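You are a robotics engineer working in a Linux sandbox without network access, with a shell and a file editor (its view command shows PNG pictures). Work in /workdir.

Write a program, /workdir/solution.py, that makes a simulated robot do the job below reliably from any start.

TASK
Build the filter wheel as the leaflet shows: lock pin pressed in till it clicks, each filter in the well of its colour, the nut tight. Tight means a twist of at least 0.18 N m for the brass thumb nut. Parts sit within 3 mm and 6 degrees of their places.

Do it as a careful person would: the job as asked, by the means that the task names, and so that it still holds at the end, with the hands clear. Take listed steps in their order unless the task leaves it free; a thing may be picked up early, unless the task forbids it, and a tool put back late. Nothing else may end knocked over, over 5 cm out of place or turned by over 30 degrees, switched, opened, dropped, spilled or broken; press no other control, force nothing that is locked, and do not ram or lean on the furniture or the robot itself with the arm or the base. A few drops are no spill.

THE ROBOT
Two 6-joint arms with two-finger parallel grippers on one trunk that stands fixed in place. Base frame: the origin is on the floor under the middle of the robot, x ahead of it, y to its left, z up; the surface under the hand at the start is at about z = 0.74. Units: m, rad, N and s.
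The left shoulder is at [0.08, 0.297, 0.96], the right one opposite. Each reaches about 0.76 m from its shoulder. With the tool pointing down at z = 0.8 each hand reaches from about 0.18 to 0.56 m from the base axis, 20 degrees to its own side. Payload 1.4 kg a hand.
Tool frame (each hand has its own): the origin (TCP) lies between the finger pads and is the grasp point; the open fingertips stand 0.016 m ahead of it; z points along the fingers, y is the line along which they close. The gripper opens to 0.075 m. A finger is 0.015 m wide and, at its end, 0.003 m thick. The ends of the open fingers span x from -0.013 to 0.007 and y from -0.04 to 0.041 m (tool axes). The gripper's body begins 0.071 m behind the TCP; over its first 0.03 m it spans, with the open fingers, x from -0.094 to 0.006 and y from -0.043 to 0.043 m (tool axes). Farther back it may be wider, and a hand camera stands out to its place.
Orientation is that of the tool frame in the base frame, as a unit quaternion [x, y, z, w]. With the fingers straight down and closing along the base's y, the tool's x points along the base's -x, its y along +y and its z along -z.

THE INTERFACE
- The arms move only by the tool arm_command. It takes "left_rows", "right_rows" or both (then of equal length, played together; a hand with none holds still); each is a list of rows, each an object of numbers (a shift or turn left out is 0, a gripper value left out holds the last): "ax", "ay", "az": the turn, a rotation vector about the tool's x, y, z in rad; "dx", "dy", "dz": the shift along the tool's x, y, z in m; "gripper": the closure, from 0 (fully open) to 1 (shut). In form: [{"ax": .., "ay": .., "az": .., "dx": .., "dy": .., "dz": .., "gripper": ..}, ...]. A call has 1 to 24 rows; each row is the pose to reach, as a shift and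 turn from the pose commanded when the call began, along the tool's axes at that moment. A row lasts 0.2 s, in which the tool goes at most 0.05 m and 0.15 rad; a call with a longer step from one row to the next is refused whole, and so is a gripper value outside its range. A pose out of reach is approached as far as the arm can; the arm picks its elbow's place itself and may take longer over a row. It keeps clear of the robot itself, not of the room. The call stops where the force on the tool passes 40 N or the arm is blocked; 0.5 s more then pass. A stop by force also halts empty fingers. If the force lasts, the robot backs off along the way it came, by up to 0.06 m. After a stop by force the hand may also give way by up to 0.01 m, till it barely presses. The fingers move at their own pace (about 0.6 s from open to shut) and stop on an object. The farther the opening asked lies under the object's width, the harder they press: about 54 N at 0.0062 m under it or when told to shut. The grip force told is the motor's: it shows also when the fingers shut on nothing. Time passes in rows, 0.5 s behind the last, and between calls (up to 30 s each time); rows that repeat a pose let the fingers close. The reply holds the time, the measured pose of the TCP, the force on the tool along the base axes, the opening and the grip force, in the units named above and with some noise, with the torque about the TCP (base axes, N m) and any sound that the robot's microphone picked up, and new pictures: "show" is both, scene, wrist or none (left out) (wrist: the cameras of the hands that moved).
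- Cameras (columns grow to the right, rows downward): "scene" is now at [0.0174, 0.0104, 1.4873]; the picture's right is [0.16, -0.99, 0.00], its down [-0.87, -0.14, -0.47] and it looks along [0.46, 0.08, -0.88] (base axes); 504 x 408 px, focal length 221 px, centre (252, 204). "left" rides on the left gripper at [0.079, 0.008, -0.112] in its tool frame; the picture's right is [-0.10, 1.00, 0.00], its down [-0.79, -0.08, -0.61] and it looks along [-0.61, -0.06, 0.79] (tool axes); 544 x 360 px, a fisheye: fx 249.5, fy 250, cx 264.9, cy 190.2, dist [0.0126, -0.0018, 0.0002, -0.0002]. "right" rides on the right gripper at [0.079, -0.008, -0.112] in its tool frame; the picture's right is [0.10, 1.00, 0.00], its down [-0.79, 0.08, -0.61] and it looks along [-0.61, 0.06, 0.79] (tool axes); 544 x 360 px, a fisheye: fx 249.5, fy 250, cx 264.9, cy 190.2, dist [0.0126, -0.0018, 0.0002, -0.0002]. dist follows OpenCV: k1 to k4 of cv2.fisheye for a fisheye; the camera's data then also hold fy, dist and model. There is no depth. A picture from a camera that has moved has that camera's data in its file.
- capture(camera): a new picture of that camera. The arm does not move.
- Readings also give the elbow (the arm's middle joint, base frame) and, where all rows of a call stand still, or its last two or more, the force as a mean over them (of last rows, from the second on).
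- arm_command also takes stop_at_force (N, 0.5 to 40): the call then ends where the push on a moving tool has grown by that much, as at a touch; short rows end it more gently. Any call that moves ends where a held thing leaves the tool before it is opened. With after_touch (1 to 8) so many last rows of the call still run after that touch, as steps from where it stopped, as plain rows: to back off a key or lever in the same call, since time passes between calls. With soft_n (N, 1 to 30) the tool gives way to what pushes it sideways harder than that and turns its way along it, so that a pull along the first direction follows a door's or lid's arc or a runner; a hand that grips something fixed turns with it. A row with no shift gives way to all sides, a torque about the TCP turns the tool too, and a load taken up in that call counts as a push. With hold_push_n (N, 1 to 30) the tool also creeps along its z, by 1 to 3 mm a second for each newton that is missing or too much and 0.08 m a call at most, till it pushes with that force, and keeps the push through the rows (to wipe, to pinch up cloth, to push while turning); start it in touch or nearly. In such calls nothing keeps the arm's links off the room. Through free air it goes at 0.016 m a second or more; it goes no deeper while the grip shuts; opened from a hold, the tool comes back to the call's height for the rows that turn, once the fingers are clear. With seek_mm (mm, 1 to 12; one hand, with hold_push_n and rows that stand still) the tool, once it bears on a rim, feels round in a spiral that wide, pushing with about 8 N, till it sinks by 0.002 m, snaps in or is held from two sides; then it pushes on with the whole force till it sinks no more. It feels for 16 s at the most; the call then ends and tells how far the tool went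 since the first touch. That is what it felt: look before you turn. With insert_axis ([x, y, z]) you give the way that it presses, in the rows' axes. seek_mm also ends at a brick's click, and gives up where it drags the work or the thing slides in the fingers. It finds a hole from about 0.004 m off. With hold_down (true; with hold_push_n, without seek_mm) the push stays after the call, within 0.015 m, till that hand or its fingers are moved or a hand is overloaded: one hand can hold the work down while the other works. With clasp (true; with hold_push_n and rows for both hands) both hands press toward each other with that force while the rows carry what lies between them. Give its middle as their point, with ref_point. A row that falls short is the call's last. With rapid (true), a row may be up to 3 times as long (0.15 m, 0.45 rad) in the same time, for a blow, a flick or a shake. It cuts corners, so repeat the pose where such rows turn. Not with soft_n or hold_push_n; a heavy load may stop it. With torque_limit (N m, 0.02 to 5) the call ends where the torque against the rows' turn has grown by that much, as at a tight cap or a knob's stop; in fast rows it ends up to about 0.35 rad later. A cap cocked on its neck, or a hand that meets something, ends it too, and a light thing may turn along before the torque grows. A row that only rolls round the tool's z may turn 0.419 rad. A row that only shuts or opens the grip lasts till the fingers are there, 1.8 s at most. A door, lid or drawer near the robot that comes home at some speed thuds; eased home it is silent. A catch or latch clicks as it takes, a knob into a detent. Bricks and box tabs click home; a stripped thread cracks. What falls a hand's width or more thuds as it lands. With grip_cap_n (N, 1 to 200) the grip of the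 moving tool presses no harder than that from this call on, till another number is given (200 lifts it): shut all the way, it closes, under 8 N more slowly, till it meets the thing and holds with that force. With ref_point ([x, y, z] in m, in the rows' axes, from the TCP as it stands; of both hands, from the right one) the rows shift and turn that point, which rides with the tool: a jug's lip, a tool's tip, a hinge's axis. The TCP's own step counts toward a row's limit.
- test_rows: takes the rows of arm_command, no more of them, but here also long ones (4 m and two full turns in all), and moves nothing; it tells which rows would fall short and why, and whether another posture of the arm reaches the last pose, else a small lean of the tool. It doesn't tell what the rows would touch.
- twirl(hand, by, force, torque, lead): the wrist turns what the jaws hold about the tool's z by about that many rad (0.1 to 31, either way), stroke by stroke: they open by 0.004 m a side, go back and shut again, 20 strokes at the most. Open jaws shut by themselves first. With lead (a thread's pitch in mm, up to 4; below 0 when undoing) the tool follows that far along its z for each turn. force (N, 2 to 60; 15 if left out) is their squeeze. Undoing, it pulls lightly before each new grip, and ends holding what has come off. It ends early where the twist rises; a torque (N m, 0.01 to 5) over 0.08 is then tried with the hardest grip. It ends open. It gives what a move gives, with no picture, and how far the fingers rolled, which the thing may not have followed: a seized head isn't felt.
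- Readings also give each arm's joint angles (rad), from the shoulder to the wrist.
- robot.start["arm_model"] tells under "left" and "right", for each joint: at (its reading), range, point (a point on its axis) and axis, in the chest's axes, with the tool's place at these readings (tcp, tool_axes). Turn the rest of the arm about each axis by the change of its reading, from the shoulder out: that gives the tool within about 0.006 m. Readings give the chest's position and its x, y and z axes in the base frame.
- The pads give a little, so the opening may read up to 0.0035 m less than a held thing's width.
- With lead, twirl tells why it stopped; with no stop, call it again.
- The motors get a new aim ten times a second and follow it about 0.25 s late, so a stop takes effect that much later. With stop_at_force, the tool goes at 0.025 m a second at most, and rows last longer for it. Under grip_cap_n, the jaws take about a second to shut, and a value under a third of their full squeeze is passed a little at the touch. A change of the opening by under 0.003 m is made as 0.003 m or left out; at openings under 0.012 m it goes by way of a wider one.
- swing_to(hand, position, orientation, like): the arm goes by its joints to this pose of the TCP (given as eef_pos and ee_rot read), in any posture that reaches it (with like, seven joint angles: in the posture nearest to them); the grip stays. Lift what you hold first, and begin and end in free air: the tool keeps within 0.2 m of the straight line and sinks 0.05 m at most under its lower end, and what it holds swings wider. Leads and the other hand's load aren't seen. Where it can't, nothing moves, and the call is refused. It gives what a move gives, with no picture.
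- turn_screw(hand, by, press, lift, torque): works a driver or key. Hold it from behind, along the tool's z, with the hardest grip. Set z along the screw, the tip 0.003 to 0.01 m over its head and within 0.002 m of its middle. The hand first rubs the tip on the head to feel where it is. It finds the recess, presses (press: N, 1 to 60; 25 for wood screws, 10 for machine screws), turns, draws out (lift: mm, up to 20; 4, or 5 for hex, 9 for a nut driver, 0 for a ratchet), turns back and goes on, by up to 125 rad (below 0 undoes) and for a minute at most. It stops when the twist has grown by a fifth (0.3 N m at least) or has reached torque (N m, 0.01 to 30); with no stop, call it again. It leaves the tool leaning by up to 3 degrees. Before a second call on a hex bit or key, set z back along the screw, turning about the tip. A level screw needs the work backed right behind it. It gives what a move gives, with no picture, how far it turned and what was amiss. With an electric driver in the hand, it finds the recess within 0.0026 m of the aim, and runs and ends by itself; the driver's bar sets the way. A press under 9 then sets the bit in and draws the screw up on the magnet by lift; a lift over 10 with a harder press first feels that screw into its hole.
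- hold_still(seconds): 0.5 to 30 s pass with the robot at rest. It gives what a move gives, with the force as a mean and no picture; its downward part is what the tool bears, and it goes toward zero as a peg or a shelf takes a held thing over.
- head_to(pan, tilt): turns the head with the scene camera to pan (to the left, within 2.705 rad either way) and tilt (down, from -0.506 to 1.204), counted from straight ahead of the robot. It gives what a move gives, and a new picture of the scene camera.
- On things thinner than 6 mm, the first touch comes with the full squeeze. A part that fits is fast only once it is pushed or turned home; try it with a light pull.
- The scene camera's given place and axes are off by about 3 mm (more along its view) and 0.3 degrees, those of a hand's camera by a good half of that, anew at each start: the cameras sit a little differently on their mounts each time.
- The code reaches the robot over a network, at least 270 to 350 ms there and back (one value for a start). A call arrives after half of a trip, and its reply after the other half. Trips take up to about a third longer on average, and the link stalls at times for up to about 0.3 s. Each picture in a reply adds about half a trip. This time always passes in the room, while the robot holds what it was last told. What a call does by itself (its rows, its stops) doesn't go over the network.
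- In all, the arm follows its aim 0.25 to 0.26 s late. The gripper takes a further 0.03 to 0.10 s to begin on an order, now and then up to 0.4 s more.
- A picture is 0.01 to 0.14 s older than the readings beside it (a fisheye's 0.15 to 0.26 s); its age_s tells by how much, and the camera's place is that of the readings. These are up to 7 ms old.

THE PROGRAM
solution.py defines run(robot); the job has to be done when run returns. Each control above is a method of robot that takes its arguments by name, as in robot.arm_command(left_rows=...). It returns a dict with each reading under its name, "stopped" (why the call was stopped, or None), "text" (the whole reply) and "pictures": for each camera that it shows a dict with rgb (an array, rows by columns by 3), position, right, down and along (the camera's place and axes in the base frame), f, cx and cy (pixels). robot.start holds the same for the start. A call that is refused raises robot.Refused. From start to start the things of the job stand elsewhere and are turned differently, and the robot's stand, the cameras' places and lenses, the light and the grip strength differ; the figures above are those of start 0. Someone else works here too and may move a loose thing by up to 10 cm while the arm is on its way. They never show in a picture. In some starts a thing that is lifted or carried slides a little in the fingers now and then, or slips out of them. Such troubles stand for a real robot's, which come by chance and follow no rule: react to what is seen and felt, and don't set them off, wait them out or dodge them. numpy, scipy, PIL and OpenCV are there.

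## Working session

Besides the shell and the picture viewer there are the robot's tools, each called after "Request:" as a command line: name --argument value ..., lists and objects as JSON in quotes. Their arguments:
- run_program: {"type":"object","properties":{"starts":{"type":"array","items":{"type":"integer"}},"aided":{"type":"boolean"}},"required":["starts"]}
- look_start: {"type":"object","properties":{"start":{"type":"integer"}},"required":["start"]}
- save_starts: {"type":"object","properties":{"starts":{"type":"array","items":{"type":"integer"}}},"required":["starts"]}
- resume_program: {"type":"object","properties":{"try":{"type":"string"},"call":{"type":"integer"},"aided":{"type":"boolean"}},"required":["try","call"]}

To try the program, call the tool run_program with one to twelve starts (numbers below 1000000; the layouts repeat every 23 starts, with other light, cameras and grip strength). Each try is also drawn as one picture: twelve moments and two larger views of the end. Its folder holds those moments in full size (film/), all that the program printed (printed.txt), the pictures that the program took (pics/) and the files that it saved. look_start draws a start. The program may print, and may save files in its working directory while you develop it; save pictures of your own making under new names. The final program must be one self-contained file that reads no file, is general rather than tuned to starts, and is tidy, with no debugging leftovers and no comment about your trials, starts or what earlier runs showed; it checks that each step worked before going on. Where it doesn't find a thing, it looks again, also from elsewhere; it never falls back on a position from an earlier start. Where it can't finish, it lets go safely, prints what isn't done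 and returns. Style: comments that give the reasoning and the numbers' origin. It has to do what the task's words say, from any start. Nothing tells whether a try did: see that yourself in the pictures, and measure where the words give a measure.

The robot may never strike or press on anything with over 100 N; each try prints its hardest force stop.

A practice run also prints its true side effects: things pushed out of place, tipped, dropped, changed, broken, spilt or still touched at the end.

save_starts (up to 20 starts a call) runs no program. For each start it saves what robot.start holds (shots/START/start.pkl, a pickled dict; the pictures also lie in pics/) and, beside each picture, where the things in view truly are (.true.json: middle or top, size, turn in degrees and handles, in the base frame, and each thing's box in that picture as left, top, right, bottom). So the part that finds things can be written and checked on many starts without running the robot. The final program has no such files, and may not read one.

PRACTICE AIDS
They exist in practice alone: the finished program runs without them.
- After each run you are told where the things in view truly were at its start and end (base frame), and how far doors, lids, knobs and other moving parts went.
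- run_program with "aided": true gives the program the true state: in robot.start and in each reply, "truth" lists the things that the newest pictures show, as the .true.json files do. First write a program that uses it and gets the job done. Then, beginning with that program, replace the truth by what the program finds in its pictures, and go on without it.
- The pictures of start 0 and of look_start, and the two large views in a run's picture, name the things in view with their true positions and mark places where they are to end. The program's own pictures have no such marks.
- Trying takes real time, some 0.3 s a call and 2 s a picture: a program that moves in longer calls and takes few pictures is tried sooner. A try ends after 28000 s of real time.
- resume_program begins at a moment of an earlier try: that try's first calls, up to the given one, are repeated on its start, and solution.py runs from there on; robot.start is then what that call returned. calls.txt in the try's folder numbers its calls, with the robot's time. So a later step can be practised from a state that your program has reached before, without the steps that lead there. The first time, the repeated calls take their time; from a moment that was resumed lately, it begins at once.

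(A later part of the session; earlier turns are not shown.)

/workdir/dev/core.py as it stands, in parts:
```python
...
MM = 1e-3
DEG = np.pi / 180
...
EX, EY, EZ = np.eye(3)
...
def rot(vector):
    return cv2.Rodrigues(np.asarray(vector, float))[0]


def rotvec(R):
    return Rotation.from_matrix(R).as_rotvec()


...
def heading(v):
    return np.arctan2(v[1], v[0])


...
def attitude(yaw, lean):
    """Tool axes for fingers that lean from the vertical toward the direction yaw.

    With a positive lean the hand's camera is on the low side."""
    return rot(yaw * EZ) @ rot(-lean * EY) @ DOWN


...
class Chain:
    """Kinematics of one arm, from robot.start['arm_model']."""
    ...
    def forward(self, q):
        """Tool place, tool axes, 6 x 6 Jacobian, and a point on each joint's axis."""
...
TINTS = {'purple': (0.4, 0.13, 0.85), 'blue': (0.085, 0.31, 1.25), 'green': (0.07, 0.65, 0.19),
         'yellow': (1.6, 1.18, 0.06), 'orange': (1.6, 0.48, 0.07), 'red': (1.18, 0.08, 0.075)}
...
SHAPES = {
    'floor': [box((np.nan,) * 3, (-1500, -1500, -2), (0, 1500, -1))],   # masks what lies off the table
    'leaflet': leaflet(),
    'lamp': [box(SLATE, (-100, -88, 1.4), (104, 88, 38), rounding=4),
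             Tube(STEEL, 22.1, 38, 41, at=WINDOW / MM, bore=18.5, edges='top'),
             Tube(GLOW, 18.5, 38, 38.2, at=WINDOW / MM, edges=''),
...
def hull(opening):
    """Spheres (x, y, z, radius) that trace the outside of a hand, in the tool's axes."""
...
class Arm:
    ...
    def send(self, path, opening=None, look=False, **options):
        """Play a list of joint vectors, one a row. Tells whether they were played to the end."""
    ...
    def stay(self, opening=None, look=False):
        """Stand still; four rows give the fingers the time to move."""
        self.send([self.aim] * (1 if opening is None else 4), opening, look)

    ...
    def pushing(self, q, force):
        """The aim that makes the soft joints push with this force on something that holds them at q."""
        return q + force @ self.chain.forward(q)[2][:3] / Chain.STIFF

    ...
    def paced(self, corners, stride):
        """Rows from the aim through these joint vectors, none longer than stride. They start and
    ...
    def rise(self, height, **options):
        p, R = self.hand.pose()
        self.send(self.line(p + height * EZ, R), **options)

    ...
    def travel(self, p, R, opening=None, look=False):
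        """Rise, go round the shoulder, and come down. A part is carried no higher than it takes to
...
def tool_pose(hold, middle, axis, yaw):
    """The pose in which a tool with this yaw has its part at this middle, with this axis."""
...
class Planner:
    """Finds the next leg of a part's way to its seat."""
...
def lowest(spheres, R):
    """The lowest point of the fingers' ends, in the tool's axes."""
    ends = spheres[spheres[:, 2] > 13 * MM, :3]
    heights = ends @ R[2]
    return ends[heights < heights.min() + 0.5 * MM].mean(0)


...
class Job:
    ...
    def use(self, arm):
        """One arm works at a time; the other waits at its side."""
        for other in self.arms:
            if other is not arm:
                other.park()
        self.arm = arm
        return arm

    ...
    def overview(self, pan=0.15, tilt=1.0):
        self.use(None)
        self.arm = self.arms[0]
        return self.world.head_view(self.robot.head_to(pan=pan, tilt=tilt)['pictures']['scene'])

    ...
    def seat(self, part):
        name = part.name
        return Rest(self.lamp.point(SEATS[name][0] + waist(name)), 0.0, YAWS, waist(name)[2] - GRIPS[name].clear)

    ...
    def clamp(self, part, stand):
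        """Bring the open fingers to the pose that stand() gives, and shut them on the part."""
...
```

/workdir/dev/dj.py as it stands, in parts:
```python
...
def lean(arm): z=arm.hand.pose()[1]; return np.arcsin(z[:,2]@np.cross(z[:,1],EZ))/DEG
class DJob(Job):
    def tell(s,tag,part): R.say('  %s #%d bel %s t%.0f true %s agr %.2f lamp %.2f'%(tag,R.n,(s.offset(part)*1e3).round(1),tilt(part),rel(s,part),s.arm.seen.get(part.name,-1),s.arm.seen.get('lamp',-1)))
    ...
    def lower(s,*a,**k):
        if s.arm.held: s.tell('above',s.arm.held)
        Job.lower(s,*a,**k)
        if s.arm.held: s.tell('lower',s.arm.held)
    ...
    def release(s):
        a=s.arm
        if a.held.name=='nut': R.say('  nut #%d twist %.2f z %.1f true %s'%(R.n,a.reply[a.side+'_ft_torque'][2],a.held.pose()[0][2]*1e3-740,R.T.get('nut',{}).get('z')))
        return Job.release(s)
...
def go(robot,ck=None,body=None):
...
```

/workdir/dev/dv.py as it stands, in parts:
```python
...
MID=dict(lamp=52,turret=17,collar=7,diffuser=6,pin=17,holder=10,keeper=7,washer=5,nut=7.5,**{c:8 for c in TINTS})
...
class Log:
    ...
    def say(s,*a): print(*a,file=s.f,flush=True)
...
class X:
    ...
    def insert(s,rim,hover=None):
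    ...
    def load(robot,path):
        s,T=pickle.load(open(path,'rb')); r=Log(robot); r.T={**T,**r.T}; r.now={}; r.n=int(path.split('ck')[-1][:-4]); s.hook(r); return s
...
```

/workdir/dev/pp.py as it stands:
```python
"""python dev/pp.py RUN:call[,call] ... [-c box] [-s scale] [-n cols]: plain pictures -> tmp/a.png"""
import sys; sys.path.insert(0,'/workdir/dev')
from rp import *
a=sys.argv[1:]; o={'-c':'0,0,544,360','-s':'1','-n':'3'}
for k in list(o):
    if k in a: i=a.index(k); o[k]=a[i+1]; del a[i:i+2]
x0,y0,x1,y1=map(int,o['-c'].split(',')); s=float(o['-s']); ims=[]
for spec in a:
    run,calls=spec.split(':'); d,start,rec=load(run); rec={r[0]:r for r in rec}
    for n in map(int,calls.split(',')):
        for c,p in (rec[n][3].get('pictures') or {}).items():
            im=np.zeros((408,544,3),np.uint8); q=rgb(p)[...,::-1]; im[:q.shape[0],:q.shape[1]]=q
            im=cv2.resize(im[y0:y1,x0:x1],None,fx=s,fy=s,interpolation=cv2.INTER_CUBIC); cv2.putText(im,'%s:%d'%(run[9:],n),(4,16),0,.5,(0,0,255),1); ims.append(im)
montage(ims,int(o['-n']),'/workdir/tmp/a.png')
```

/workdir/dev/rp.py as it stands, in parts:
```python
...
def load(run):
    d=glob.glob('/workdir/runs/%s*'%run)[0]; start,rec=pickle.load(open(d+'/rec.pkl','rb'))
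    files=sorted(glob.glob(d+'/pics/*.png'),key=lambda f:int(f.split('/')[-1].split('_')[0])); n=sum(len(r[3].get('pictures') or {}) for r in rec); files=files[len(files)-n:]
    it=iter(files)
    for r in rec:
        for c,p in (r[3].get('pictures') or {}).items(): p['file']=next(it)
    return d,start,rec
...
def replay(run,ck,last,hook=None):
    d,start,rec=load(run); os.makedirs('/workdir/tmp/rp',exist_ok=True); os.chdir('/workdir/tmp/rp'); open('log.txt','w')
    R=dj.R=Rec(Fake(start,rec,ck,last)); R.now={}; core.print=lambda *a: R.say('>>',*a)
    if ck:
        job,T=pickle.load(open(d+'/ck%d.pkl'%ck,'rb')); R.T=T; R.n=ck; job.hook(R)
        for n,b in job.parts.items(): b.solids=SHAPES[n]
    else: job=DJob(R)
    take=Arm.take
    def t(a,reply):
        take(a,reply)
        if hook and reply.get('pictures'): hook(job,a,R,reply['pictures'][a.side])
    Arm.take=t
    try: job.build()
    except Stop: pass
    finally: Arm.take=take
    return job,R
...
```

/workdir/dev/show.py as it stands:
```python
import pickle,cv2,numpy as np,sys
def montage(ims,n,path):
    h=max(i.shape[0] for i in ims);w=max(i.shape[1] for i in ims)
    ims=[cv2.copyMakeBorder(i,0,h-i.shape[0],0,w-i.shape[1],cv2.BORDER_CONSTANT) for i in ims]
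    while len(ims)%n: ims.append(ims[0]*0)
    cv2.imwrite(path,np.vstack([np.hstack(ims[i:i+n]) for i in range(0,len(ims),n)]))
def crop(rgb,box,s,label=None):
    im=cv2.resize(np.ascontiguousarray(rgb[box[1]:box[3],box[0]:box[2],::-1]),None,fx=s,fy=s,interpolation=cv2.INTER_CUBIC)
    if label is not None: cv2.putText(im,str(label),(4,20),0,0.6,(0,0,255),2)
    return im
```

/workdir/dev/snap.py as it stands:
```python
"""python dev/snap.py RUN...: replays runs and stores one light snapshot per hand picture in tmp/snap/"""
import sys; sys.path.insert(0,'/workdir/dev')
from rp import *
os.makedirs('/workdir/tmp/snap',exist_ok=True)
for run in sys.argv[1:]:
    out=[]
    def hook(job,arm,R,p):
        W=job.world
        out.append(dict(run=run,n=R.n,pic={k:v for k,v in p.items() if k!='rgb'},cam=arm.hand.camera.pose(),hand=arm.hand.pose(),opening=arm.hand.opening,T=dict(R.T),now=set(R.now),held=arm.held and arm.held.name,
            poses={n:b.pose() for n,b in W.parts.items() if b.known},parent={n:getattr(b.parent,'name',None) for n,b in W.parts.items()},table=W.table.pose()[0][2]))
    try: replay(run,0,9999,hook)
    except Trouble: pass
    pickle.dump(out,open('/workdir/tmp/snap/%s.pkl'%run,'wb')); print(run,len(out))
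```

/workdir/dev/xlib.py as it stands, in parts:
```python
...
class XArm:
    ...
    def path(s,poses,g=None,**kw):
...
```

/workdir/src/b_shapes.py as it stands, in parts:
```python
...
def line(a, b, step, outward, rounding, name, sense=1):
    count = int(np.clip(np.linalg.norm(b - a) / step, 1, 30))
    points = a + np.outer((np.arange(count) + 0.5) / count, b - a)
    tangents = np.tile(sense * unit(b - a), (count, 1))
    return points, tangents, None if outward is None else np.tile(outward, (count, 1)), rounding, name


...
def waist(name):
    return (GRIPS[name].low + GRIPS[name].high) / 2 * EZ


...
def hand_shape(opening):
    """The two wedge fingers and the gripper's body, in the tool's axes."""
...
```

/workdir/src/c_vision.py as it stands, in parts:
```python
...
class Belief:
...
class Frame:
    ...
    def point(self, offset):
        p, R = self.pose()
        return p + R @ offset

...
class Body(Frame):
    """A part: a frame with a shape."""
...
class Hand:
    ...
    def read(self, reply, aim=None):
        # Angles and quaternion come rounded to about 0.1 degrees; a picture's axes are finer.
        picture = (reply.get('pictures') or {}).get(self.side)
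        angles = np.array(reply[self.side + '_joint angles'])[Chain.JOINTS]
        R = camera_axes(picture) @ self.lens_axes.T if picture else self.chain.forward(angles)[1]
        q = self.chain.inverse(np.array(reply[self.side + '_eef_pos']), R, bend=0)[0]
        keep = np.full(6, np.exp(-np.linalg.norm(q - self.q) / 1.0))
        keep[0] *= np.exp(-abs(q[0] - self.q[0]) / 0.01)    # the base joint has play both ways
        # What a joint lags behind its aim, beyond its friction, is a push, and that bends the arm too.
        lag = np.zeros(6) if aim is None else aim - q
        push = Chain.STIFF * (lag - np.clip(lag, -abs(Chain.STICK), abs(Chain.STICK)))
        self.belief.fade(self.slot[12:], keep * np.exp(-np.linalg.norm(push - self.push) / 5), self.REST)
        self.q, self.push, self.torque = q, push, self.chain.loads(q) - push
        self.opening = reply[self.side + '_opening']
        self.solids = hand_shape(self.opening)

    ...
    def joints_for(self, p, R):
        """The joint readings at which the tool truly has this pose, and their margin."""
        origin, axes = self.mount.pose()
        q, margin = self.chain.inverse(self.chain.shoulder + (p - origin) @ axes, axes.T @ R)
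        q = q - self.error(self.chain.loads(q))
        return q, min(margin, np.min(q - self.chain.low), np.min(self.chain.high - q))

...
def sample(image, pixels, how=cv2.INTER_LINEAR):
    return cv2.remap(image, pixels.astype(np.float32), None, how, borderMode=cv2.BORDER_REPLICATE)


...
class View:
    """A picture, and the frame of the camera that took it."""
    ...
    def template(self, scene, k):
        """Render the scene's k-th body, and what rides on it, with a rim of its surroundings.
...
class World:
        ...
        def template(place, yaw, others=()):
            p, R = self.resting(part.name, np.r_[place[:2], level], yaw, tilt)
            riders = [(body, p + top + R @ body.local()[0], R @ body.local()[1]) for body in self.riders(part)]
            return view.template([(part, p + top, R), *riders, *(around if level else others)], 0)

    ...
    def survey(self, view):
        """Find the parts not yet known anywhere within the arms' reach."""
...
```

```bash
cd /workdir && sed -i "s#d=glob.glob('/workdir/runs/%s\*'%run)\[0\]#d=sorted(glob.glob('/workdir/runs/%s*'%run))[0]#" dev/rp.py && export OMP_NUM_THREADS=1 && python dev/snap.py 027_start1 && cat > dev/sn.py <<'E'
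"""Snapshots as a labelled set."""
import sys,glob; sys.path.insert(0,'/workdir/dev')
from dv import *
class Fix:
    parent=None
    def __init__(s,pose,name='hand',solids=None,middle=np.array([-0.02,0,-0.03]),span=.2): s.p=pose; s.name=name; s.solids=solids; s.middle=middle; s.span=span
    def pose(s): return s.p
B=Belief(); BODY={n:Body(B,n) for n in SHAPES}
def snaps(pat='*'):
    for f in sorted(glob.glob('/workdir/tmp/snap/%s.pkl'%pat)): yield from pickle.load(open(f,'rb'))
def open_(s):
    p=dict(s['pic']); p['rgb']=cv2.imread(p['file'])[...,::-1].copy(); v=View(p,Fix(s['cam']))
    err={n:P[0]+P[1]@(MID[n]*MM*EZ)-s['T'][n]['c'] for n,P in s['poses'].items() if n in s['T']}
    off=np.median([e for n,e in err.items()],0)
    good=[n for n,e in err.items() if n in s['now'] and np.linalg.norm(e-off)<4*MM]
    scene=[(BODY[n],*P) for n,P in s['poses'].items() if n not in err or np.linalg.norm(err[n]-off)<8*MM]
    for n,t in s['T'].items():
        if n not in [b.name for b,_,_ in scene] and t['tilt']<3 and t['z'][0]<.742: scene.append((BODY[n],np.r_[(t['c']+off)[:2],s['table']],rot(t['yaw']*DEG*EZ))); good+=[n]*(n in s['now'])
    scene.append((Fix(s['hand'],solids=hand_shape(s['opening'])),*s['hand']))
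    return v,scene,good,p['rgb']
E
cat > tmp/e1.py <<'E'
import sys; sys.path.insert(0,'/workdir/dev')
from sn import *
def field(feat,eps,sig=.7):
    gx=cv2.Sobel(feat,cv2.CV_32F,1,0,scale=1/8); gy=cv2.Sobel(feat,cv2.CV_32F,0,1,scale=1/8)
    a,b,c=[cv2.GaussianBlur(x.sum(2),(0,0),sig) for x in(gx*gx,gy*gy,gx*gy)]
    return np.dstack([a-b,2*c])/(a+b+eps**2)[...,None]
def scores(v,d,reach):
    grid,looks,weight,_=d; step=grid[0,1,0]-grid[0,0,0]; count=int(np.ceil(reach/step))
    spans=[grid[0,0,i]+step*np.arange(-count,grid.shape[1-i]+count) for i in(0,1)]
    src=v.features if step==1 else cv2.GaussianBlur(v.features,(0,0),.4*step)
    patch=sample(src,np.stack(np.meshgrid(*spans),-1)); w=weight/(weight.sum()+1e-6)
    mean=lambda im,k=w: cv2.matchTemplate(np.ascontiguousarray(im,np.float32),np.ascontiguousarray(k,np.float32),cv2.TM_CCORR)
    def agree(patch,looks):
        looks=looks-np.tensordot(w,looks,2)
        var=mean(np.sum(patch**2,2))-sum(mean(patch[...,i])**2 for i in range(patch.shape[2]))
        return 2*mean(patch,looks*w[...,None])/(var+np.sum(w*np.sum(looks**2,2))+1e-3)
    o=dict(A=agree(patch,looks))
    for eps in(.02,.04):
        F=field(patch,eps); T=field(looks,.04); T*=np.linalg.norm(T,axis=2,keepdims=True)
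        own=np.sum(w*np.sum(T*T,2))+1e-6; c=mean(F,T*w[...,None]); var=mean(np.sum(F*F,2))
        o['E%d'%(eps*100)]=c/np.sum(w*np.linalg.norm(T,axis=2)+1e-9); o['S%d'%(eps*100)]=2*c/(own+var)
    return o
TW=dict(diffuser='washer',washer='diffuser',collar='nut',nut='collar',keeper='holder',holder='keeper',red='orange',orange='red',blue='purple',purple='blue',yellow='orange',green='blue')
rows=[]; rng=np.random.default_rng(0)
for s in list(snaps())[::2]:
    v,scene,good,_=open_(s)
    for k,(b,p,R) in enumerate(scene):
        if b.name in good:
            dist=np.linalg.norm(p-s['cam'][0])
            d=v.template(scene,k)
            if d is None or d[3]<.4 or dist>.36: continue
            kind='held' if s['held']==b.name else 'table' if p[2]<s['table']+.003 else 'seat'
            o=scores(v,d,40); c=len(o['A'])//2; step=d[0][0,1,0]-d[0][0,0,0]; r=int(np.ceil(4/step)); far=int(np.ceil(max(12,.3*np.ptp(d[0][0,:,0]))/step))
            o['M']=(o['A']+o['E4'])/2; o['N']=(o['A']+2*o['S4'])/3
            pos={m:x[c-r:c+r+1,c-r:c+r+1].max() for m,x in o.items()}
            neg={}
            for m,x in o.items(): x=x.copy(); x[max(c-far,0):c+far+1,max(c-far,0):c+far+1]=0; neg[m]=x.max()
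            tw=None
            if b.name in TW and kind=='table':
                d2=v.template(scene[:k]+[(BODY[TW[b.name]],p,R)]+scene[k+1:],k)
                if d2 is not None:
                    o=scores(v,d2,4); o['M']=(o['A']+o['E4'])/2; o['N']=(o['A']+2*o['S4'])/3; tw={m:x.max() for m,x in o.items()}
            rows.append((b.name if b.name not in TINTS else 'cell',kind,pos,neg,tw,s['run'],s['n']))
pickle.dump(rows,open('/workdir/tmp/e1.pkl','wb'))
for key in sorted({r[:2] for r in rows}):
    g=[r for r in rows if r[:2]==key]; out='%-9s%-6s%3d'%(*key,len(g))
    for m in('A','E2','E4','S4','M','N'):
        P=np.array([r[2][m] for r in g]); N=np.array([r[3][m] for r in g]); T=np.array([r[2][m]-r[4][m] for r in g if r[4]] or [0])
        out+=' |%s %2.0f %2.0f n%2.0f t%3.0f'%(m,np.percentile(P,3)*100,np.median(P)*100,np.percentile(N,97)*100,np.percentile(T,5)*100)
    print(out)
E
time python tmp/e1.py
```

```text
027_start1 23
cell     table 201 |A 85 96 n66 t  2 |E2 83 91 n88 t -0 |E4 81 89 n86 t -0 |S4 88 94 n88 t -0 |M 84 92 n73 t  1 |N 88 94 n79 t  1
collar   held   25 |A 19 42 n48 t  0 |E2 55 64 n38 t  0 |E4 52 59 n32 t  0 |S4 57 66 n38 t  0 |M 30 51 n30 t  0 |N 40 57 n31 t  0
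collar   seat   42 |A 38 67 n34 t  0 |E2 68 80 n63 t  0 |E4 62 77 n62 t  0 |S4 73 86 n68 t  0 |M 49 72 n41 t  0 |N 62 80 n52 t  0
collar   table  10 |A 26 72 n35 t-14 |E2 58 80 n27 t  1 |E4 55 76 n25 t -0 |S4 62 81 n32 t  2 |M 39 74 n28 t -8 |N 49 78 n30 t -4
diffuser held    4 |A 47 61 n29 t  0 |E2 72 80 n55 t  0 |E4 68 78 n46 t  0 |S4 55 68 n42 t  0 |M 55 68 n22 t  0 |N 49 64 n27 t  0
diffuser seat   24 |A 18 79 n71 t  0 |E2 53 87 n87 t  0 |E4 51 85 n84 t  0 |S4 60 89 n87 t  0 |M 31 83 n76 t  0 |N 43 83 n80 t  0
diffuser table  28 |A 45 83 n54 t  4 |E2 85 89 n44 t  9 |E4 81 86 n37 t  9 |S4 69 82 n41 t  1 |M 63 85 n37 t  7 |N 61 83 n37 t  2
holder   table  23 |A 90 96 n44 t 29 |E2 87 90 n34 t 34 |E4 84 87 n33 t 40 |S4 86 92 n41 t 30 |M 87 91 n28 t 39 |N 87 93 n28 t 34
keeper   table  15 |A 89 97 n49 t 31 |E2 89 92 n38 t 23 |E4 86 90 n33 t 26 |S4 92 95 n48 t 21 |M 87 93 n35 t 34 |N 91 96 n41 t 34
lamp     table  88 |A 72 88 n 0 t  0 |E2 69 81 n 0 t  0 |E4 67 78 n 0 t  0 |S4 68 79 n 0 t  0 |M 69 83 n 0 t  0 |N 73 82 n 0 t  0
nut      table  30 |A 69 81 n75 t  5 |E2 67 78 n85 t -1 |E4 64 76 n83 t -0 |S4 73 84 n89 t -1 |M 64 78 n78 t  3 |N 70 81 n82 t  2
pin      held    9 |A 62 77 n57 t  0 |E2 66 72 n56 t  0 |E4 65 71 n52 t  0 |S4 68 77 n66 t  0 |M 66 72 n46 t  0 |N 71 76 n47 t  0
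pin      seat   56 |A 67 85 n49 t  0 |E2 68 76 n45 t  0 |E4 66 75 n39 t  0 |S4 75 84 n49 t  0 |M 67 80 n36 t  0 |N 73 83 n38 t  0
turret   held    7 |A 59 64 n 0 t  0 |E2 78 79 n 0 t  0 |E4 77 78 n 0 t  0 |S4 81 83 n 0 t  0 |M 68 72 n 0 t  0 |N 75 77 n 0 t  0
turret   seat    7 |A 51 65 n 0 t  0 |E2 66 78 n 0 t  0 |E4 65 77 n 0 t  0 |S4 72 82 n 0 t  0 |M 64 67 n 0 t  0 |N 71 72 n 0 t  0
turret   table  49 |A 60 84 n 0 t  0 |E2 73 82 n 0 t  0 |E4 71 80 n 0 t  0 |S4 81 87 n 0 t  0 |M 70 82 n 0 t  0 |N 77 86 n 0 t  0
washer   table  26 |A 32 88 n57 t -0 |E2 50 85 n82 t -0 |E4 46 80 n80 t -0 |S4 45 90 n76 t  2 |M 39 85 n64 t  2 |N 40 89 n67 t  4
real	0m22.549s
user	0m21.898s
sys	0m0.389s
```

```bash
cd /workdir && ls shots | tr '\n' ' '; ls tmp/*.py | tr '\n' ' '; python - <<'E'
import pickle
rows=pickle.load(open('/workdir/tmp/e1.pkl','rb'))
for r in sorted(rows,key=lambda r:r[2]['N'])[:14]: print(r[0],r[1],r[5],r[6],'A %.2f S %.2f'%(r[2]['A'],r[2]['S4']))
print()
for r in sorted([r for r in rows if r[4]],key=lambda r:r[2]['N']-r[4]['N'])[:10]: print(r[0],r[1],r[5],r[6],'A %.2f S %.2f twin %.2f %.2f'%(r[2]['A'],r[2]['S4'],r[4]['A'],r[4]['S4']))
E
cat tmp/t2.py | head -30
```

```text
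0 1 10 11 12 13 14 15 16 17 18 19 2 20 21 22 3 4 5 6 7 8 9 tmp/ba.py tmp/bl.py tmp/e1.py tmp/em.py tmp/em2.py tmp/em3.py tmp/fing.py tmp/fing2.py tmp/k.py tmp/m.py tmp/ov.py tmp/r1.py tmp/rep.py tmp/s.py tmp/t1.py tmp/t2.py tmp/t3.py tmp/t3p.py tmp/t4.py tmp/t5.py tmp/t6.py washer table 027_start16 51 A 0.33 S 0.41
collar held 027_start5 14 A 0.20 S 0.57
diffuser seat 027_start10 116 A 0.30 S 0.60
washer table 027_start16 29 A 0.29 S 0.46
collar held 027_start5 16 A 0.25 S 0.57
diffuser seat 027_start10 143 A 0.24 S 0.60
diffuser seat 027_start10 114 A 0.20 S 0.72
collar held 027_start5 18 A 0.16 S 0.69
diffuser seat 027_start10 119 A 0.13 S 0.65
diffuser held 027_start2 30 A 0.47 S 0.54
collar table 027_start1 7 A 0.25 S 0.61
collar held 027_start1 33 A 0.37 S 0.56
collar held 027_start9 14 A 0.40 S 0.58
collar table 027_start9 7 A 0.30 S 0.63

collar table 027_start1 7 A 0.25 S 0.61 twin 0.40 0.61
collar table 027_start16 7 A 0.32 S 0.71 twin 0.45 0.68
cell table 027_start10 139 A 0.50 S 0.85 twin 0.51 0.86
diffuser table 027_start5 10 A 0.85 S 0.75 twin 0.80 0.79
washer table 027_start16 29 A 0.29 S 0.46 twin 0.35 0.44
cell table 027_start16 51 A 0.91 S 0.92 twin 0.90 0.92
collar table 027_start9 7 A 0.30 S 0.63 twin 0.42 0.58
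cell table 027_start10 116 A 0.93 S 0.92 twin 0.92 0.92
cell table 027_start16 29 A 0.92 S 0.92 twin 0.90 0.93
cell table 027_start16 49 A 0.96 S 0.94 twin 0.93 0.94
import sys; sys.path.insert(0,'dev')
from dv import *
import collections
ims=[]; REC=[]; COL=collections.defaultdict(list); AG=collections.defaultdict(list); INN=[];ERR=[]
verbose='-v' in sys.argv
for s in [int(a) for a in sys.argv[1:] if a[0]!='-']:
    D=pickle.load(open(f'runs/008_start{s}/log.pkl','rb')); W=World(D['start']); h=D['heads'][0]; T=truth(h['truth']); TT=dict(T)
    W.find_table_edge(W.head_view(h['pic']))
    for n,b in W.parts.items():
        if n not in T: continue
        c=T[n]['c'].copy(); yaw=T[n]['yaw']*DEG
        if n=='pin':
            pass
        W.lay(b,c,yaw)
    v=W.head_view(h['pic']); W.observe(v)
    for i,l in enumerate(D['log']):
        H=W.hands[l['hand']]; H.read({**l['read'],'pictures':{l['hand']:l['pic']}}); v=View(l['pic'],H.camera); T=truth(l['read']['truth']); TT.update(T)
        p0,R0=H.pose(); t=time.time(); a=W.observe(v); t=time.time()-t; p1,R1=H.pose()
        e={n:(centre(W.parts[n])-T[n]['c'])*1e3 for n in a if n in T}
        good=[n for n in e if a[n]>.5]
        inn=np.r_[(p1-p0)*1e3,rotvec(R1@R0.T)/DEG]
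        if l['tag']!='survey': INN.append(inn)
        if verbose: print(s,i,l['hand'][0],l['tag'][:8],'%.1fs'%t,inn,'err',np.sqrt(np.mean([e[n]**2 for n in good],0)) if good else None,{n:round(float(x),2) for n,x in a.items() if x<.6})
        for n,x in a.items():
            if n in e and np.linalg.norm(e[n])<8: AG[n].append(x)
        ims.append(overlay(W,v,l['pic']['rgb'],2,f'{s} {i}'))
        if l['tag'] in NAMES and NAMES[l['tag']] in e: ERR.append(e[NAMES[l['tag']]])
    print(s,'final',*np.array([(centre(b)-TT[n]['c'])*1e3 for n,b in W.parts.items() if n in TT]).round(0).T[:2].astype(int))
print('innov rms',np.sqrt(np.mean(np.square(INN),0)))
print('target err',np.sqrt(np.mean(np.square(ERR),0)))
```

```bash
cd /workdir && grep -l "snap" runs/*/log.txt; f=$(grep -l "snap" runs/*/log.txt | head -1); grep -B16 -A4 -m1 "snap" $f | cut -c1-190; python - <<'E'
import sys; sys.path.insert(0,'/workdir/dev')
from rp import *
def hook(*a): pass
take=Arm.take
def t(a,reply):
    n=dj.R.n
    if n in (93,94,95,96,126,127,129,131,132,133,134):
        p,R=a.chain.forward(a.aim)[:2]; q=np.array(reply[a.side+'_joint angles'])[Chain.JOINTS]; p2,R2=a.chain.forward(q)[:2]
        print(n,'lag mm',(p-p2)*1e3,'deg',np.linalg.norm(rotvec(R@R2.T))/DEG,'dq',a.aim-q,'tcp',np.array(reply[a.side+'_eef_pos'])*1e3,reply['stopped'] and 'STOP')
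    take(a,reply)
Arm.take=t
replay('027_start10',72,134)
E
```

```text
runs/017_start0/log.txt
  #64  left=15 t 198.1 F [0.7, -0.6, -0.4] open 0.0125 54.7  
low bel [ 1.2 -0.9 17.2] true [ 0.  -1.  16.8] 2 -56  agr 0.64
  #65  left=20 t 203.4 F [-0.8, 0.7, 3.5] open 0.0125 54.3  
try bel [ 1.4 -0.1  9.9] true [ 0.  -0.   9.8] 1 -56  agr 0.67
  #66  left=6 t 206.1 F [0.6, 1.9, 5.2] open 0.0125 53.9  
F 5 bel [ 1.2 -0.1  9. ] true [ 0.  -0.   9.8] 1 -56  agr 0.67

  #67  left=6 t 208.6 F [1.4, -1.0, 5.9] open 0.0125 54.0  
F 8 bel [1.  0.  5.1] true [ 0.  -0.   5.8] 1 -56  agr 0.65

  #68  left=7 t 211.3 F [-0.2, -0.6, 12.5] open 0.0125 54.0  
F 12 bel [0.9 0.1 3.7] true [ 0.  -0.   3.8] 1 -56  agr 0.65

  #69  left=7 t 214.0 F [0.5, -0.3, 14.6] open 0.0125 54.3  
F 16 bel [0.8 0.  2.5] true [ 0.  -0.   2.8] 1 -56  agr 0.64

  #70  left=6 t 216.5 F [-0.1, 1.1, 17.7] open 0.0125 53.8  heard: snap
F 20 bel [ 0.8  0.1 -2.1] true [ 0.  -0.  -1.2] 0 -56  agr 0.64

  #71  left=7 t 219.1 F [0.0, 0.5, 23.9] open 0.0125 54.3  
F 25 bel [ 0.6 -0.1 -3.2] true [ 0.  -0.  -1.2] 0 -56  agr 0.64
93 lag mm [ -9.3    8.   -21.75] deg 3.786650828522561 dq [ 0.    0.02  0.01  0.03  0.01 -0.  ] tcp [505.2 -43.1 835. ] None
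94 lag mm [-27.1   21.73 -46.95] deg 9.850749011344265 dq [-0.    0.04  0.03  0.11  0.01 -0.  ] tcp [504.3 -43.  833.8] None
95 lag mm [-42.71  33.69 -68.56] deg 14.981640392296898 dq [-0.    0.06  0.04  0.16  0.01 -0.  ] tcp [503.8 -42.3 832.5] None
96 lag mm [-65.12  49.3  -97.06] deg 21.89225374757717 dq [ 0.    0.08  0.06  0.24  0.01 -0.  ] tcp [508.3 -45.2 840. ] STOP
126 lag mm [ -2.52  -3.12 -17.35] deg 2.1809525958233738 dq [ 0.    0.02  0.01 -0.01  0.03  0.01] tcp [520.4 -52.7 826.8] None
127 lag mm [ -8.61  -8.57 -33.45] deg 5.781754082960196 dq [ 0.    0.03  0.02 -0.    0.08  0.01] tcp [520.  -53.4 825.3] None
129 lag mm [-18.68 -20.49 -65.76] deg 11.788160802238131 dq [ 0.    0.07  0.03 -0.    0.18 -0.  ] tcp [519.8 -54.1 823.8] None
131 lag mm [-31.57 -33.22 -97.43] deg 17.787406564701207 dq [ 0.    0.11  0.05 -0.    0.27 -0.  ] tcp [519.7 -55.4 822.2] None
132 lag mm [ -38.13  -41.13 -111.42] deg 20.72682236427254 dq [ 0.    0.12  0.06 -0.    0.31 -0.  ] tcp [519.2 -55.8 821.2] None
133 lag mm [ -44.52  -48.48 -124.83] deg 23.60483276122574 dq [ 0.    0.14  0.07 -0.01  0.36  0.  ] tcp [518.  -55.9 819.4] None
134 lag mm [ -51.54  -61.45 -148.85] deg 29.41497761275966 dq [-0.    0.16  0.08 -0.01  0.46  0.  ] tcp [516.6 -51.  828.5] STOP
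```

```bash
cd /workdir && python - <<'E'
import sys; sys.path.insert(0,'/workdir/dev')
from rp import *
d,start,rec=load('027_start10'); rec={r[0]:r for r in rec}
for n,side in((95,'left'),(96,'left'),(133,'right'),(134,'right')):
    c=Chain(start,side); r=rec[n][3]; print(n,np.array(r[side+'_joint angles'])[Chain.JOINTS],c.low,c.high); 
print(rec[96][3]['text'][:1500])
print(rec[96][2])
E
cat runs/027_start10/calls.txt | sed -n 90,97p | cut -c1-200
```

```text
95 [ 0.63  0.7   1.8  -0.34  1.49  0.04] [-2.58 -1.54  0.03 -1.54  0.03 -2.06] [3.02 2.06 3.05 1.54 3.11 2.06]
96 [ 0.63  0.7   1.8  -0.37  1.49  0.04] [-2.58 -1.54  0.03 -1.54  0.03 -2.06] [3.02 2.06 3.05 1.54 3.11 2.06]
133 [0.2  1.16 1.   0.99 0.78 1.54] [-2.58 -1.54  0.03 -1.54  0.03 -2.06] [3.02 2.06 3.05 1.54 3.11 2.06]
134 [0.2  1.16 1.   0.99 0.72 1.54] [-2.58 -1.54  0.03 -1.54  0.03 -2.06] [3.02 2.06 3.05 1.54 3.11 2.06]
t: 326.6
left_eef_pos: [0.5083, -0.0452, 0.84]
left_ee_rot: [0.273, 0.829, -0.192, 0.449]
left_ft_force: [-0.4, 0.3, 0.9]
left_ft_torque: [-0.06, -0.04, 0.01]
left_opening: 0.0128
left_finger_force: 57.7
left_joint angles: [0.63, 0.696, 0.0, 1.799, -0.374, 1.494, 0.038]
left_elbow: [0.2129, 0.1879, 1.1631]
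right_eef_pos: [0.2348, -0.5086, 1.0029]
right_ee_rot: [0.423, 0.906, -0.005, 0.005]
right_ft_force: [-0.8, 1.6, -0.8]
right_ft_torque: [-0.01, -0.04, -0.01]
right_opening: 0.075
right_finger_force: 0.0
right_joint angles: [-0.871, 0.159, 0.0, 1.562, 1.408, 1.574, 0.0]
right_elbow: [0.1001, -0.3472, 1.221]
left joints allow a turn about the tool's z of: [2.094, -1.92]
chest position: [0.0, -0.0001, 0.96]
chest axes: [[1.0, 0.0, 0.0], [0.0, 1.0, 0.0], [0.0, 0.0, 1.0]]
head pan, tilt: [0.152, 1.0]
stops so far: 1
stopped in row 6 (left hand): the arm was blocked; the commanded pose is now the measured one
{'left_rows': [{'dx': 0.00168304012427477, 'dy': 0.00011418227449558539, 'dz': 0.00012598591100960985, 'ax': -0.0001588098312307725, 'ay': 0.004745183865313571, 'az': -0.00015366070915851662}, {'dx': 0.006728639132134632, 'dy': 0.0004526919423137018, 'dz': 0.00046389286219362556, 'ax': -0.0006269081866401844, 'ay': 0.018980718561028575, 'az': -0.0006186950632962222}, {'dx': 0.015124509623836368, 'dy': 0.0010033083421428742, 'dz': 0.0008938530492054386, 'ax': -0.0013793218511505435, 'ay': 0.042706524461017185, 'az': -0.0014073711596261321}, {'dx': 0.023500451498637984, 'dy': 0.001536776461155894, 'dz': 0.0011578532137393053, 'ax': -0.002097084222297025, 'ay': 0.06643217143088581, 'az': -0.002213271967997121}, {'dx': 0.028514967439232042, 'dy': 0.0018485385987996202, 'dz': 0.0012368892076754993, 'ax': -0.0025111265956470237, 'ay': 0.08066745812332342, 'az': -0.002705176878634009}, {'dx': 0.030184460660450347, 'dy': 0.0019510631381143549, 'dz': 0.0012500441067876003, 'ax': -0.0026463735764770085, 'ay': 0.08541253385707158, 'az': -0.002870550396651171}]}
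90 302.6 s arm_command
91 308.6 s arm_command
92 313.4 s arm_command
93 319.4 s arm_command
94 322.0 s arm_command
95 324.1 s arm_command
96 326.6 s arm_command
97 328.2 s arm_command
```

```bash
cd /workdir && cat > dev/mk.py <<'E'
"""python dev/mk.py RUN CK CALL: writes a checkpoint for that call into the run's folder."""
import sys; sys.path.insert(0,'/workdir/dev')
from rp import *
run,ck,n=sys.argv[1],int(sys.argv[2]),int(sys.argv[3]); job,R=replay(run,ck,n); job.hook(None)
for a in job.arms: a.view=None
pickle.dump((job,R.T),open(load(run)[0]+'/ck%d.pkl'%n,'wb')); print(R.n,job.arm.held and job.arm.held.name)
E
python dev/mk.py 027_start10 72 93 && cat > solution.py <<'E'
import sys; sys.path.insert(0,'/workdir/dev')
from dj import *
def body(job,R):
    arm=job.arm; pin=job.parts['pin']
    arm.stay(look=True); job.tell('start',pin)
    for f in (4,6,8):
        arm.send(arm.paced([arm.pushing(arm.hand.q,-f*EZ)],.02),look=True); job.tell('F%d'%f,pin)
    job.release(); arm.stay(look=True); job.tell('released',pin)
    arm.rise(.04,look=True); job.tell('risen',pin)
    R.hold_still(seconds=2); arm.stay(look=True); job.tell('later',pin)
    rest=job.seat(pin)._replace(middle=pin.point(waist('pin')))
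    leg=Planner(job.arms,pin).leg([rest],[rest]); arm=job.use(leg.arm)
    def stand(up=0.):
        p,R=tool_pose(leg.hold,pin.point(waist('pin')),EZ,leg.start_yaw); return p+up*EZ,R
    arm.travel(*stand(.04),opening=.024,look=True); job.tell('hover',pin); R.say('lean',lean(arm))
    job.clamp(pin,stand); arm.stay(look=True); job.tell('clamped',pin)
    for f in range(6,37,3):
        arm.send(arm.paced([arm.pushing(arm.hand.q,-f*EZ)],.02),look=True); job.tell('F%d'%f,pin)
        if 'snap' in arm.reply['text']: break
    job.release(); arm.rise(.04,look=True); job.tell('end',pin)
def run(robot): go(robot,'/workdir/runs/027_start10/ck93.pkl',body)
E
```

```text
93 pin
```

Request:
resume_program --try "027_start10" --call 93 --aided true

```text
start 10: the program ran to its end; ended at 386 s after 23 calls; force stops 0; side effects: none; picture: runs/028_start10/film.png
truly, at the start (base frame, m): filter viewer lamp middle [0.522, 0.041, 0.792], turned -91.0 degrees; opal diffuser middle [0.378, 0.137, 0.746], turned 154.0 degrees; brass collar middle [0.38, 0.269, 0.747], turned 44.0 degrees; filter turret middle [0.581, 0.297, 0.757], turned 166.0 degrees; red filter cell middle [0.612, -0.343, 0.748], turned -131.0 degrees; orange filter cell middle [0.456, -0.202, 0.748], turned -120.0 degrees; yellow filter cell middle [0.524, -0.331, 0.748], turned 110.0 degrees; green filter cell middle [0.512, -0.12, 0.748], turned 19.0 degrees; blue filter cell middle [0.637, -0.192, 0.748], turned -4.0 degrees; purple filter cell middle [0.394, -0.087, 0.748], turned -33.0 degrees; keeper ring middle [0.703, -0.307, 0.747], turned -160.0 degrees; thick washer middle [0.543, -0.196, 0.745], turned -38.0 degrees; brass thumb nut middle [0.453, -0.147, 0.747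], turned 70.0 degrees; lock pin middle [0.553, 0.426, 0.747], turned -55.0 degrees; pin holder middle [0.425, 0.375, 0.75], turned -90.0 degrees
truly, at the end (base frame, m): filter viewer lamp middle [0.522, 0.041, 0.792], turned -91.0 degrees; filter turret middle [0.522, 0.033, 0.809], turned -93.0 degrees; red filter cell middle [0.612, -0.343, 0.748], turned -131.0 degrees; orange filter cell middle [0.456, -0.202, 0.748], turned -120.0 degrees; yellow filter cell middle [0.524, -0.331, 0.748], turned 110.0 degrees; green filter cell middle [0.512, -0.12, 0.748], turned 19.0 degrees; blue filter cell middle [0.637, -0.192, 0.748], turned -4.0 degrees; purple filter cell middle [0.394, -0.087, 0.748], turned -33.0 degrees; keeper ring middle [0.703, -0.307, 0.747], turned -160.0 degrees; thick washer middle [0.543, -0.196, 0.745], turned -38.0 degrees; brass thumb nut middle [0.453, -0.147, 0.747], turned 70.0 degrees; lock pin middle [0.503, -0.096, 0.747], turned -73.0 degrees; pin holder middle [0.425, 0.375, 0.75], turned -90.0 degrees
TROUBLE the pin is not where it was 3
```

```bash
cd /workdir && ./L 028 -a | cut -c1-150 | head -36; python dev/pp.py 028_start10:94,97,100,101,103 -c 190,90,350,260 -s 2 -n 5
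```

```text
  #94  left=3 t 321.0 F [0.1, 0.1, 3.8] open 0.0126 58.0  
  start #94 bel [ 0.5 -1.3 10. ] t1 true [-0.9 -3.5 10. ] t1 agr 0.75 lamp 0.70
  #95  left=6 t 323.6 F [0.6, 0.2, 2.8] open 0.0126 57.9  
  F4 #95 bel [ 0.3 -1.3 10.1] t0 true [-0.9 -3.5 10. ] t1 agr 0.76 lamp 0.70
  #96  left=7 t 326.3 F [-0.3, -0.6, 5.2] open 0.0126 58.1  
  F6 #96 bel [ 0.4 -1.2 10. ] t1 true [-0.9 -3.5 10. ] t1 agr 0.77 lamp 0.69
  #97  left=7 t 329.1 F [0.1, -1.0, 8.3] open 0.0126 57.6  
  F8 #97 bel [ 0.5 -1.2 10. ] t1 true [-0.9 -3.5 10. ] t1 agr 0.76 lamp 0.69
  #98  left=9 t 332.2 F [-2.1, 1.2, 1.0] open 0.0126 57.7  
  #99  left=4 t 334.0 F [-1.0, 0.3, 0.4] open 0.0235 0.0  
  #100  left=3 t 335.4 F [-0.7, 0.3, 0.7] open 0.0235 0.1  
  released #100 bel [ 0.5 -1.2  9.8] t0 true [ 51.3 -16.6 -52. ] t90 agr 0.24 lamp 0.68
  #101  left=8 t 338.4 F [0.7, -0.4, -0.4] open 0.0235 0.2  
  risen #101 bel [ 0.4 -1.2  9.8] t0 true [ 51.3 -16.6 -52. ] t90 agr 0.31 lamp 0.62
  #102 hold_still seconds=2 t 341.9 F [-0.6, 0.1, -0.2] open 0.075 0.1  
  #103  left=3 t 343.3 F [0.1, -0.4, -0.5] open 0.0235 0.0  
  later #103 bel [ 0.4 -1.2  9.8] t0 true [ 51.3 -16.6 -52. ] t90 agr 0.30 lamp 0.62
  #104  left=5 t 347.1 F [0.5, -0.2, 0.5] open 0.0235 0.1  
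  #105  left=24 t 352.9 F [1.7, 0.5, -0.3] open 0.0235 0.0  
  #106  left=6 t 355.0 F [0.8, 0.5, 0.0] open 0.0235 0.1  
  #107  right=24 t 360.7 F [2.1, 0.6, -0.3] open 0.0245 0.0  
  #108  right=3 t 362.2 F [-1.9, -0.4, 0.0] open 0.0245 0.1  
  #109  right=7 t 364.4 F [0.3, 0.2, -0.1] open 0.0245 0.0  
  hover #109 bel [ 0.4 -1.2  9.8] t0 true [ 51.3 -16.6 -52. ] t90 agr 0.31 lamp 0.69
lean 32.50004089567417
  #110  right=17 t 369.1 F [-1.5, -1.2, 0.3] open 0.0245 0.1  
  #111  right=13 t 372.9 F [-1.1, -0.6, 0.2] open 0.0245 0.0  
  #112  right=4 t 374.7 F [0.8, -0.2, -1.4] open 0.0 40.5  
  #113  right=8 t 377.3 F [-1.0, 0.3, 0.1] open 0.0 40.8  
  #114  right=24 t 382.9 F [-1.3, 2.5, -1.7] open 0.0 40.4  
  #115  right=3 t 384.4 F [1.7, -1.5, 1.2] open 0.0 40.5  
  #116 head_to pan=0.15 tilt=1.0 t 385.7 F [0.8, 0.1, 0.3] open 0.0 40.4  
END TROUBLE the pin is not where it was done 3 calls 116 real 82 | tur [0.  0.5 0. ] t0 pin [ 51.3 -16.6 -52. ] t90 pur [177.2 -99.7 -56.2] t0 blu [27
```

View /workdir/tmp/a.png

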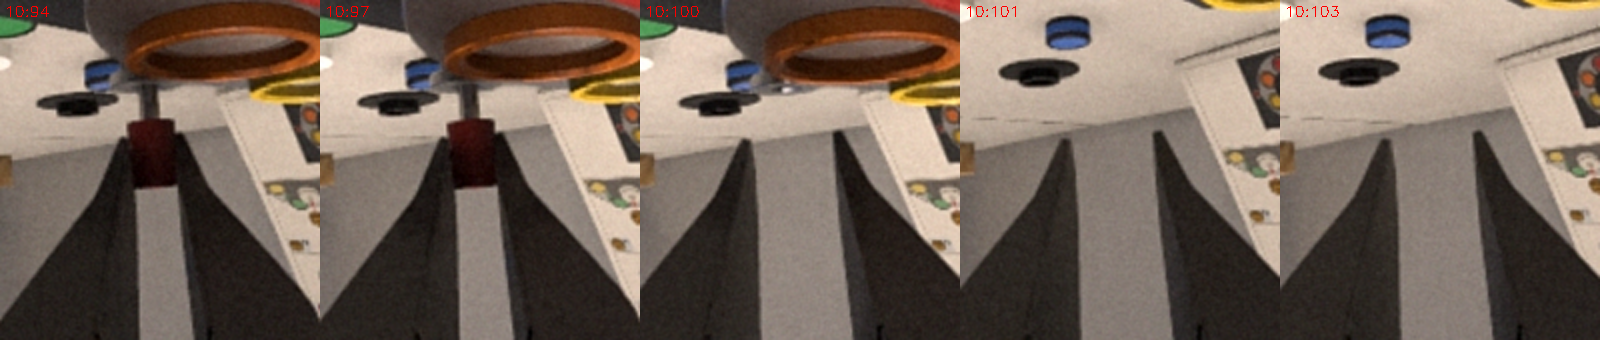

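```bash
cd /workdir && cat > solution.py <<'E'
import sys; sys.path.insert(0,'/workdir/dev')
from dj import *
def body(job,R):
    job.world.survey(job.overview()); arm=job.use(job.arms[0]); lamp=job.lamp
    top=lamp.point(np.array([-50,40,38])*MM); R.say('top',top)
    def rep(tag,aim):
        p,A=arm.chain.forward(aim)[:2]; r=arm.reply; q=arm.chain.forward(arm.hand.q)
        R.say(tag,'lag %.0f deg %.1f'%(np.linalg.norm(p-q[0])*1e3,np.linalg.norm(rotvec(A@q[1].T))/DEG),'dq',aim-arm.hand.q,'F',r['left_ft_force'],'tcp',(q[0]*1e3).round(0),r['stopped'] and 'STOP')
    for ln,dy,step,rows in((55,0,1,2),(55,0,4,6),(35,0,2,3),(20,0,2,3),(35,60,2,3)):
        A=attitude(heading(top-arm.chain.shoulder)+dy*DEG,ln*DEG); p=top-A@lowest(hull(0),A)
        if arm.hand.joints_for(p,A)[1]<0: R.say('no',ln); continue
        arm.travel(p+.03*EZ,A,opening=0); job.lower(arm.line(p+.004*EZ,A),p,A); R.say('lean',ln,dy)
        for f in np.arange(4,38,step):
            aim=arm.pushing(arm.hand.q,-f*EZ); last=arm.hand.q.copy(); a0=arm.aim
            try: arm.send(list(np.linspace(arm.aim,aim,rows+1)[1:]))
            except Trouble as e: R.say('  prev lag %.0f deg %.1f'%(np.linalg.norm(arm.chain.forward(a0)[0]-arm.chain.forward(last)[0])*1e3,np.linalg.norm(rotvec(arm.chain.forward(a0)[1]@arm.chain.forward(last)[1].T))/DEG),'dq',a0-last,Fp); arm.hand.q=last; rep('  F%d %s'%(f,str(e)[:60]),aim); arm.hand.q=arm.aim.copy(); break
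            Fp=arm.reply['left_ft_force']
        else: rep('  full',aim)
        arm.send(arm.paced([arm.hand.q],.02)); arm.rise(.03)
def run(robot): go(robot,None,body)
E
```

```text
(no output)
```

Request:
run_program --starts '[2]'

```text
start 2: the program ran to its end; ended at 188 s after 91 calls; force stops 0; side effects: none; picture: runs/029_start2/film.png
truly, at the start (base frame, m): filter viewer lamp middle [0.469, 0.117, 0.792], turned 169.0 degrees; opal diffuser middle [0.354, 0.337, 0.746], turned 56.0 degrees; brass collar middle [0.464, 0.552, 0.747], turned -87.0 degrees; filter turret middle [0.53, 0.427, 0.757], turned 15.0 degrees; red filter cell middle [0.415, -0.052, 0.748], turned -152.0 degrees; orange filter cell middle [0.476, -0.035, 0.748], turned -92.0 degrees; yellow filter cell middle [0.568, -0.081, 0.748], turned -156.0 degrees; green filter cell middle [0.387, -0.133, 0.748], turned 177.0 degrees; blue filter cell middle [0.461, -0.112, 0.748], turned 121.0 degrees; purple filter cell middle [0.676, -0.091, 0.748], turned -174.0 degrees; keeper ring middle [0.521, -0.343, 0.747], turned 155.0 degrees; thick washer middle [0.353, -0.21, 0.745], turned 20.0 degrees; brass thumb nut middle [0.48, -0.251, 0.747], turned 30.0 degrees; lock pin middle [0.339, 0.266, 0.747], turned -160.0 degrees; pin holder middle [0.375, 0.475, 0.75], turned -90.0 degrees
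truly, at the end (base frame, m): filter viewer lamp middle [0.469, 0.117, 0.792], turned 169.0 degrees; opal diffuser middle [0.354, 0.337, 0.746], turned 56.0 degrees; brass collar middle [0.464, 0.552, 0.747], turned -87.0 degrees; filter turret middle [0.53, 0.427, 0.757], turned 15.0 degrees; red filter cell middle [0.415, -0.052, 0.748], turned -152.0 degrees; orange filter cell middle [0.476, -0.035, 0.748], turned -92.0 degrees; yellow filter cell middle [0.568, -0.081, 0.748], turned -156.0 degrees; green filter cell middle [0.387, -0.133, 0.748], turned 177.0 degrees; blue filter cell middle [0.461, -0.112, 0.748], turned 121.0 degrees; purple filter cell middle [0.676, -0.091, 0.748], turned -174.0 degrees; keeper ring middle [0.521, -0.343, 0.747], turned 155.0 degrees; thick washer middle [0.353, -0.21, 0.745], turned 20.0 degrees; brass thumb nut middle [0.48, -0.251, 0.747], turned 30.0 degrees; lock pin middle [0.339, 0.266, 0.747], turned -160.0 degrees; pin holder middle [0.375, 0.475, 0.75], turned -90.0 degrees
ok 0
```

```bash
cd /workdir && ./L 029 | cut -c1-230 | grep -v "^  #"
```

```text
top [0.51 0.07 0.78]
lean 55 0
  prev lag 98 deg 17.5 dq [-0.    0.07  0.04  0.19  0.    0.  ] [-0.6, -0.2, 10.3]
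  F13 stopped in row 2 (left hand): the arm was blocked (hand on s lag 108 deg 19.1 dq [ 0.    0.08  0.05  0.21  0.   -0.  ] F [0.6, 0.0, 0.4] tcp [491.  67. 788.] STOP
lean 55 0
  prev lag 54 deg 9.4 dq [-0.    0.04  0.03  0.1   0.   -0.  ] [-0.4, 0.3, 8.5]
  F12 stopped in row 6 (left hand): the arm was blocked (hand on s lag 101 deg 17.8 dq [ 0.    0.07  0.05  0.19  0.   -0.  ] F [0.2, -0.5, 0.5] tcp [492.  70. 791.] STOP
lean 35 0
  prev lag 137 deg 23.5 dq [ 0.    0.14  0.09  0.18  0.01 -0.  ] [-0.2, -1.1, 24.4]
  F26 stopped in row 3 (left hand): the arm was blocked (hand on s lag 148 deg 25.5 dq [ 0.    0.15  0.09  0.2   0.01 -0.  ] F [-1.7, 0.9, 7.4] tcp [494.  79. 787.] STOP
lean 20 0
  prev lag 113 deg 17.2 dq [-0.    0.15  0.08  0.07 -0.    0.  ] [0.0, 0.2, 27.9]
  F28 stopped in row 3 (left hand): the arm was blocked (hand on s lag 123 deg 18.6 dq [ 0.    0.16  0.09  0.07 -0.01  0.  ] F [-0.9, 0.9, 6.1] tcp [493.  77. 784.] STOP
lean 35 60
  full lag 176 deg 29.5 dq [ 0.    0.21  0.13  0.13 -0.22 -0.  ] F [-1.2, 0.2, 7.7] tcp [497.  69. 795.] None
END ok done 0 calls 91 real 225 |
```

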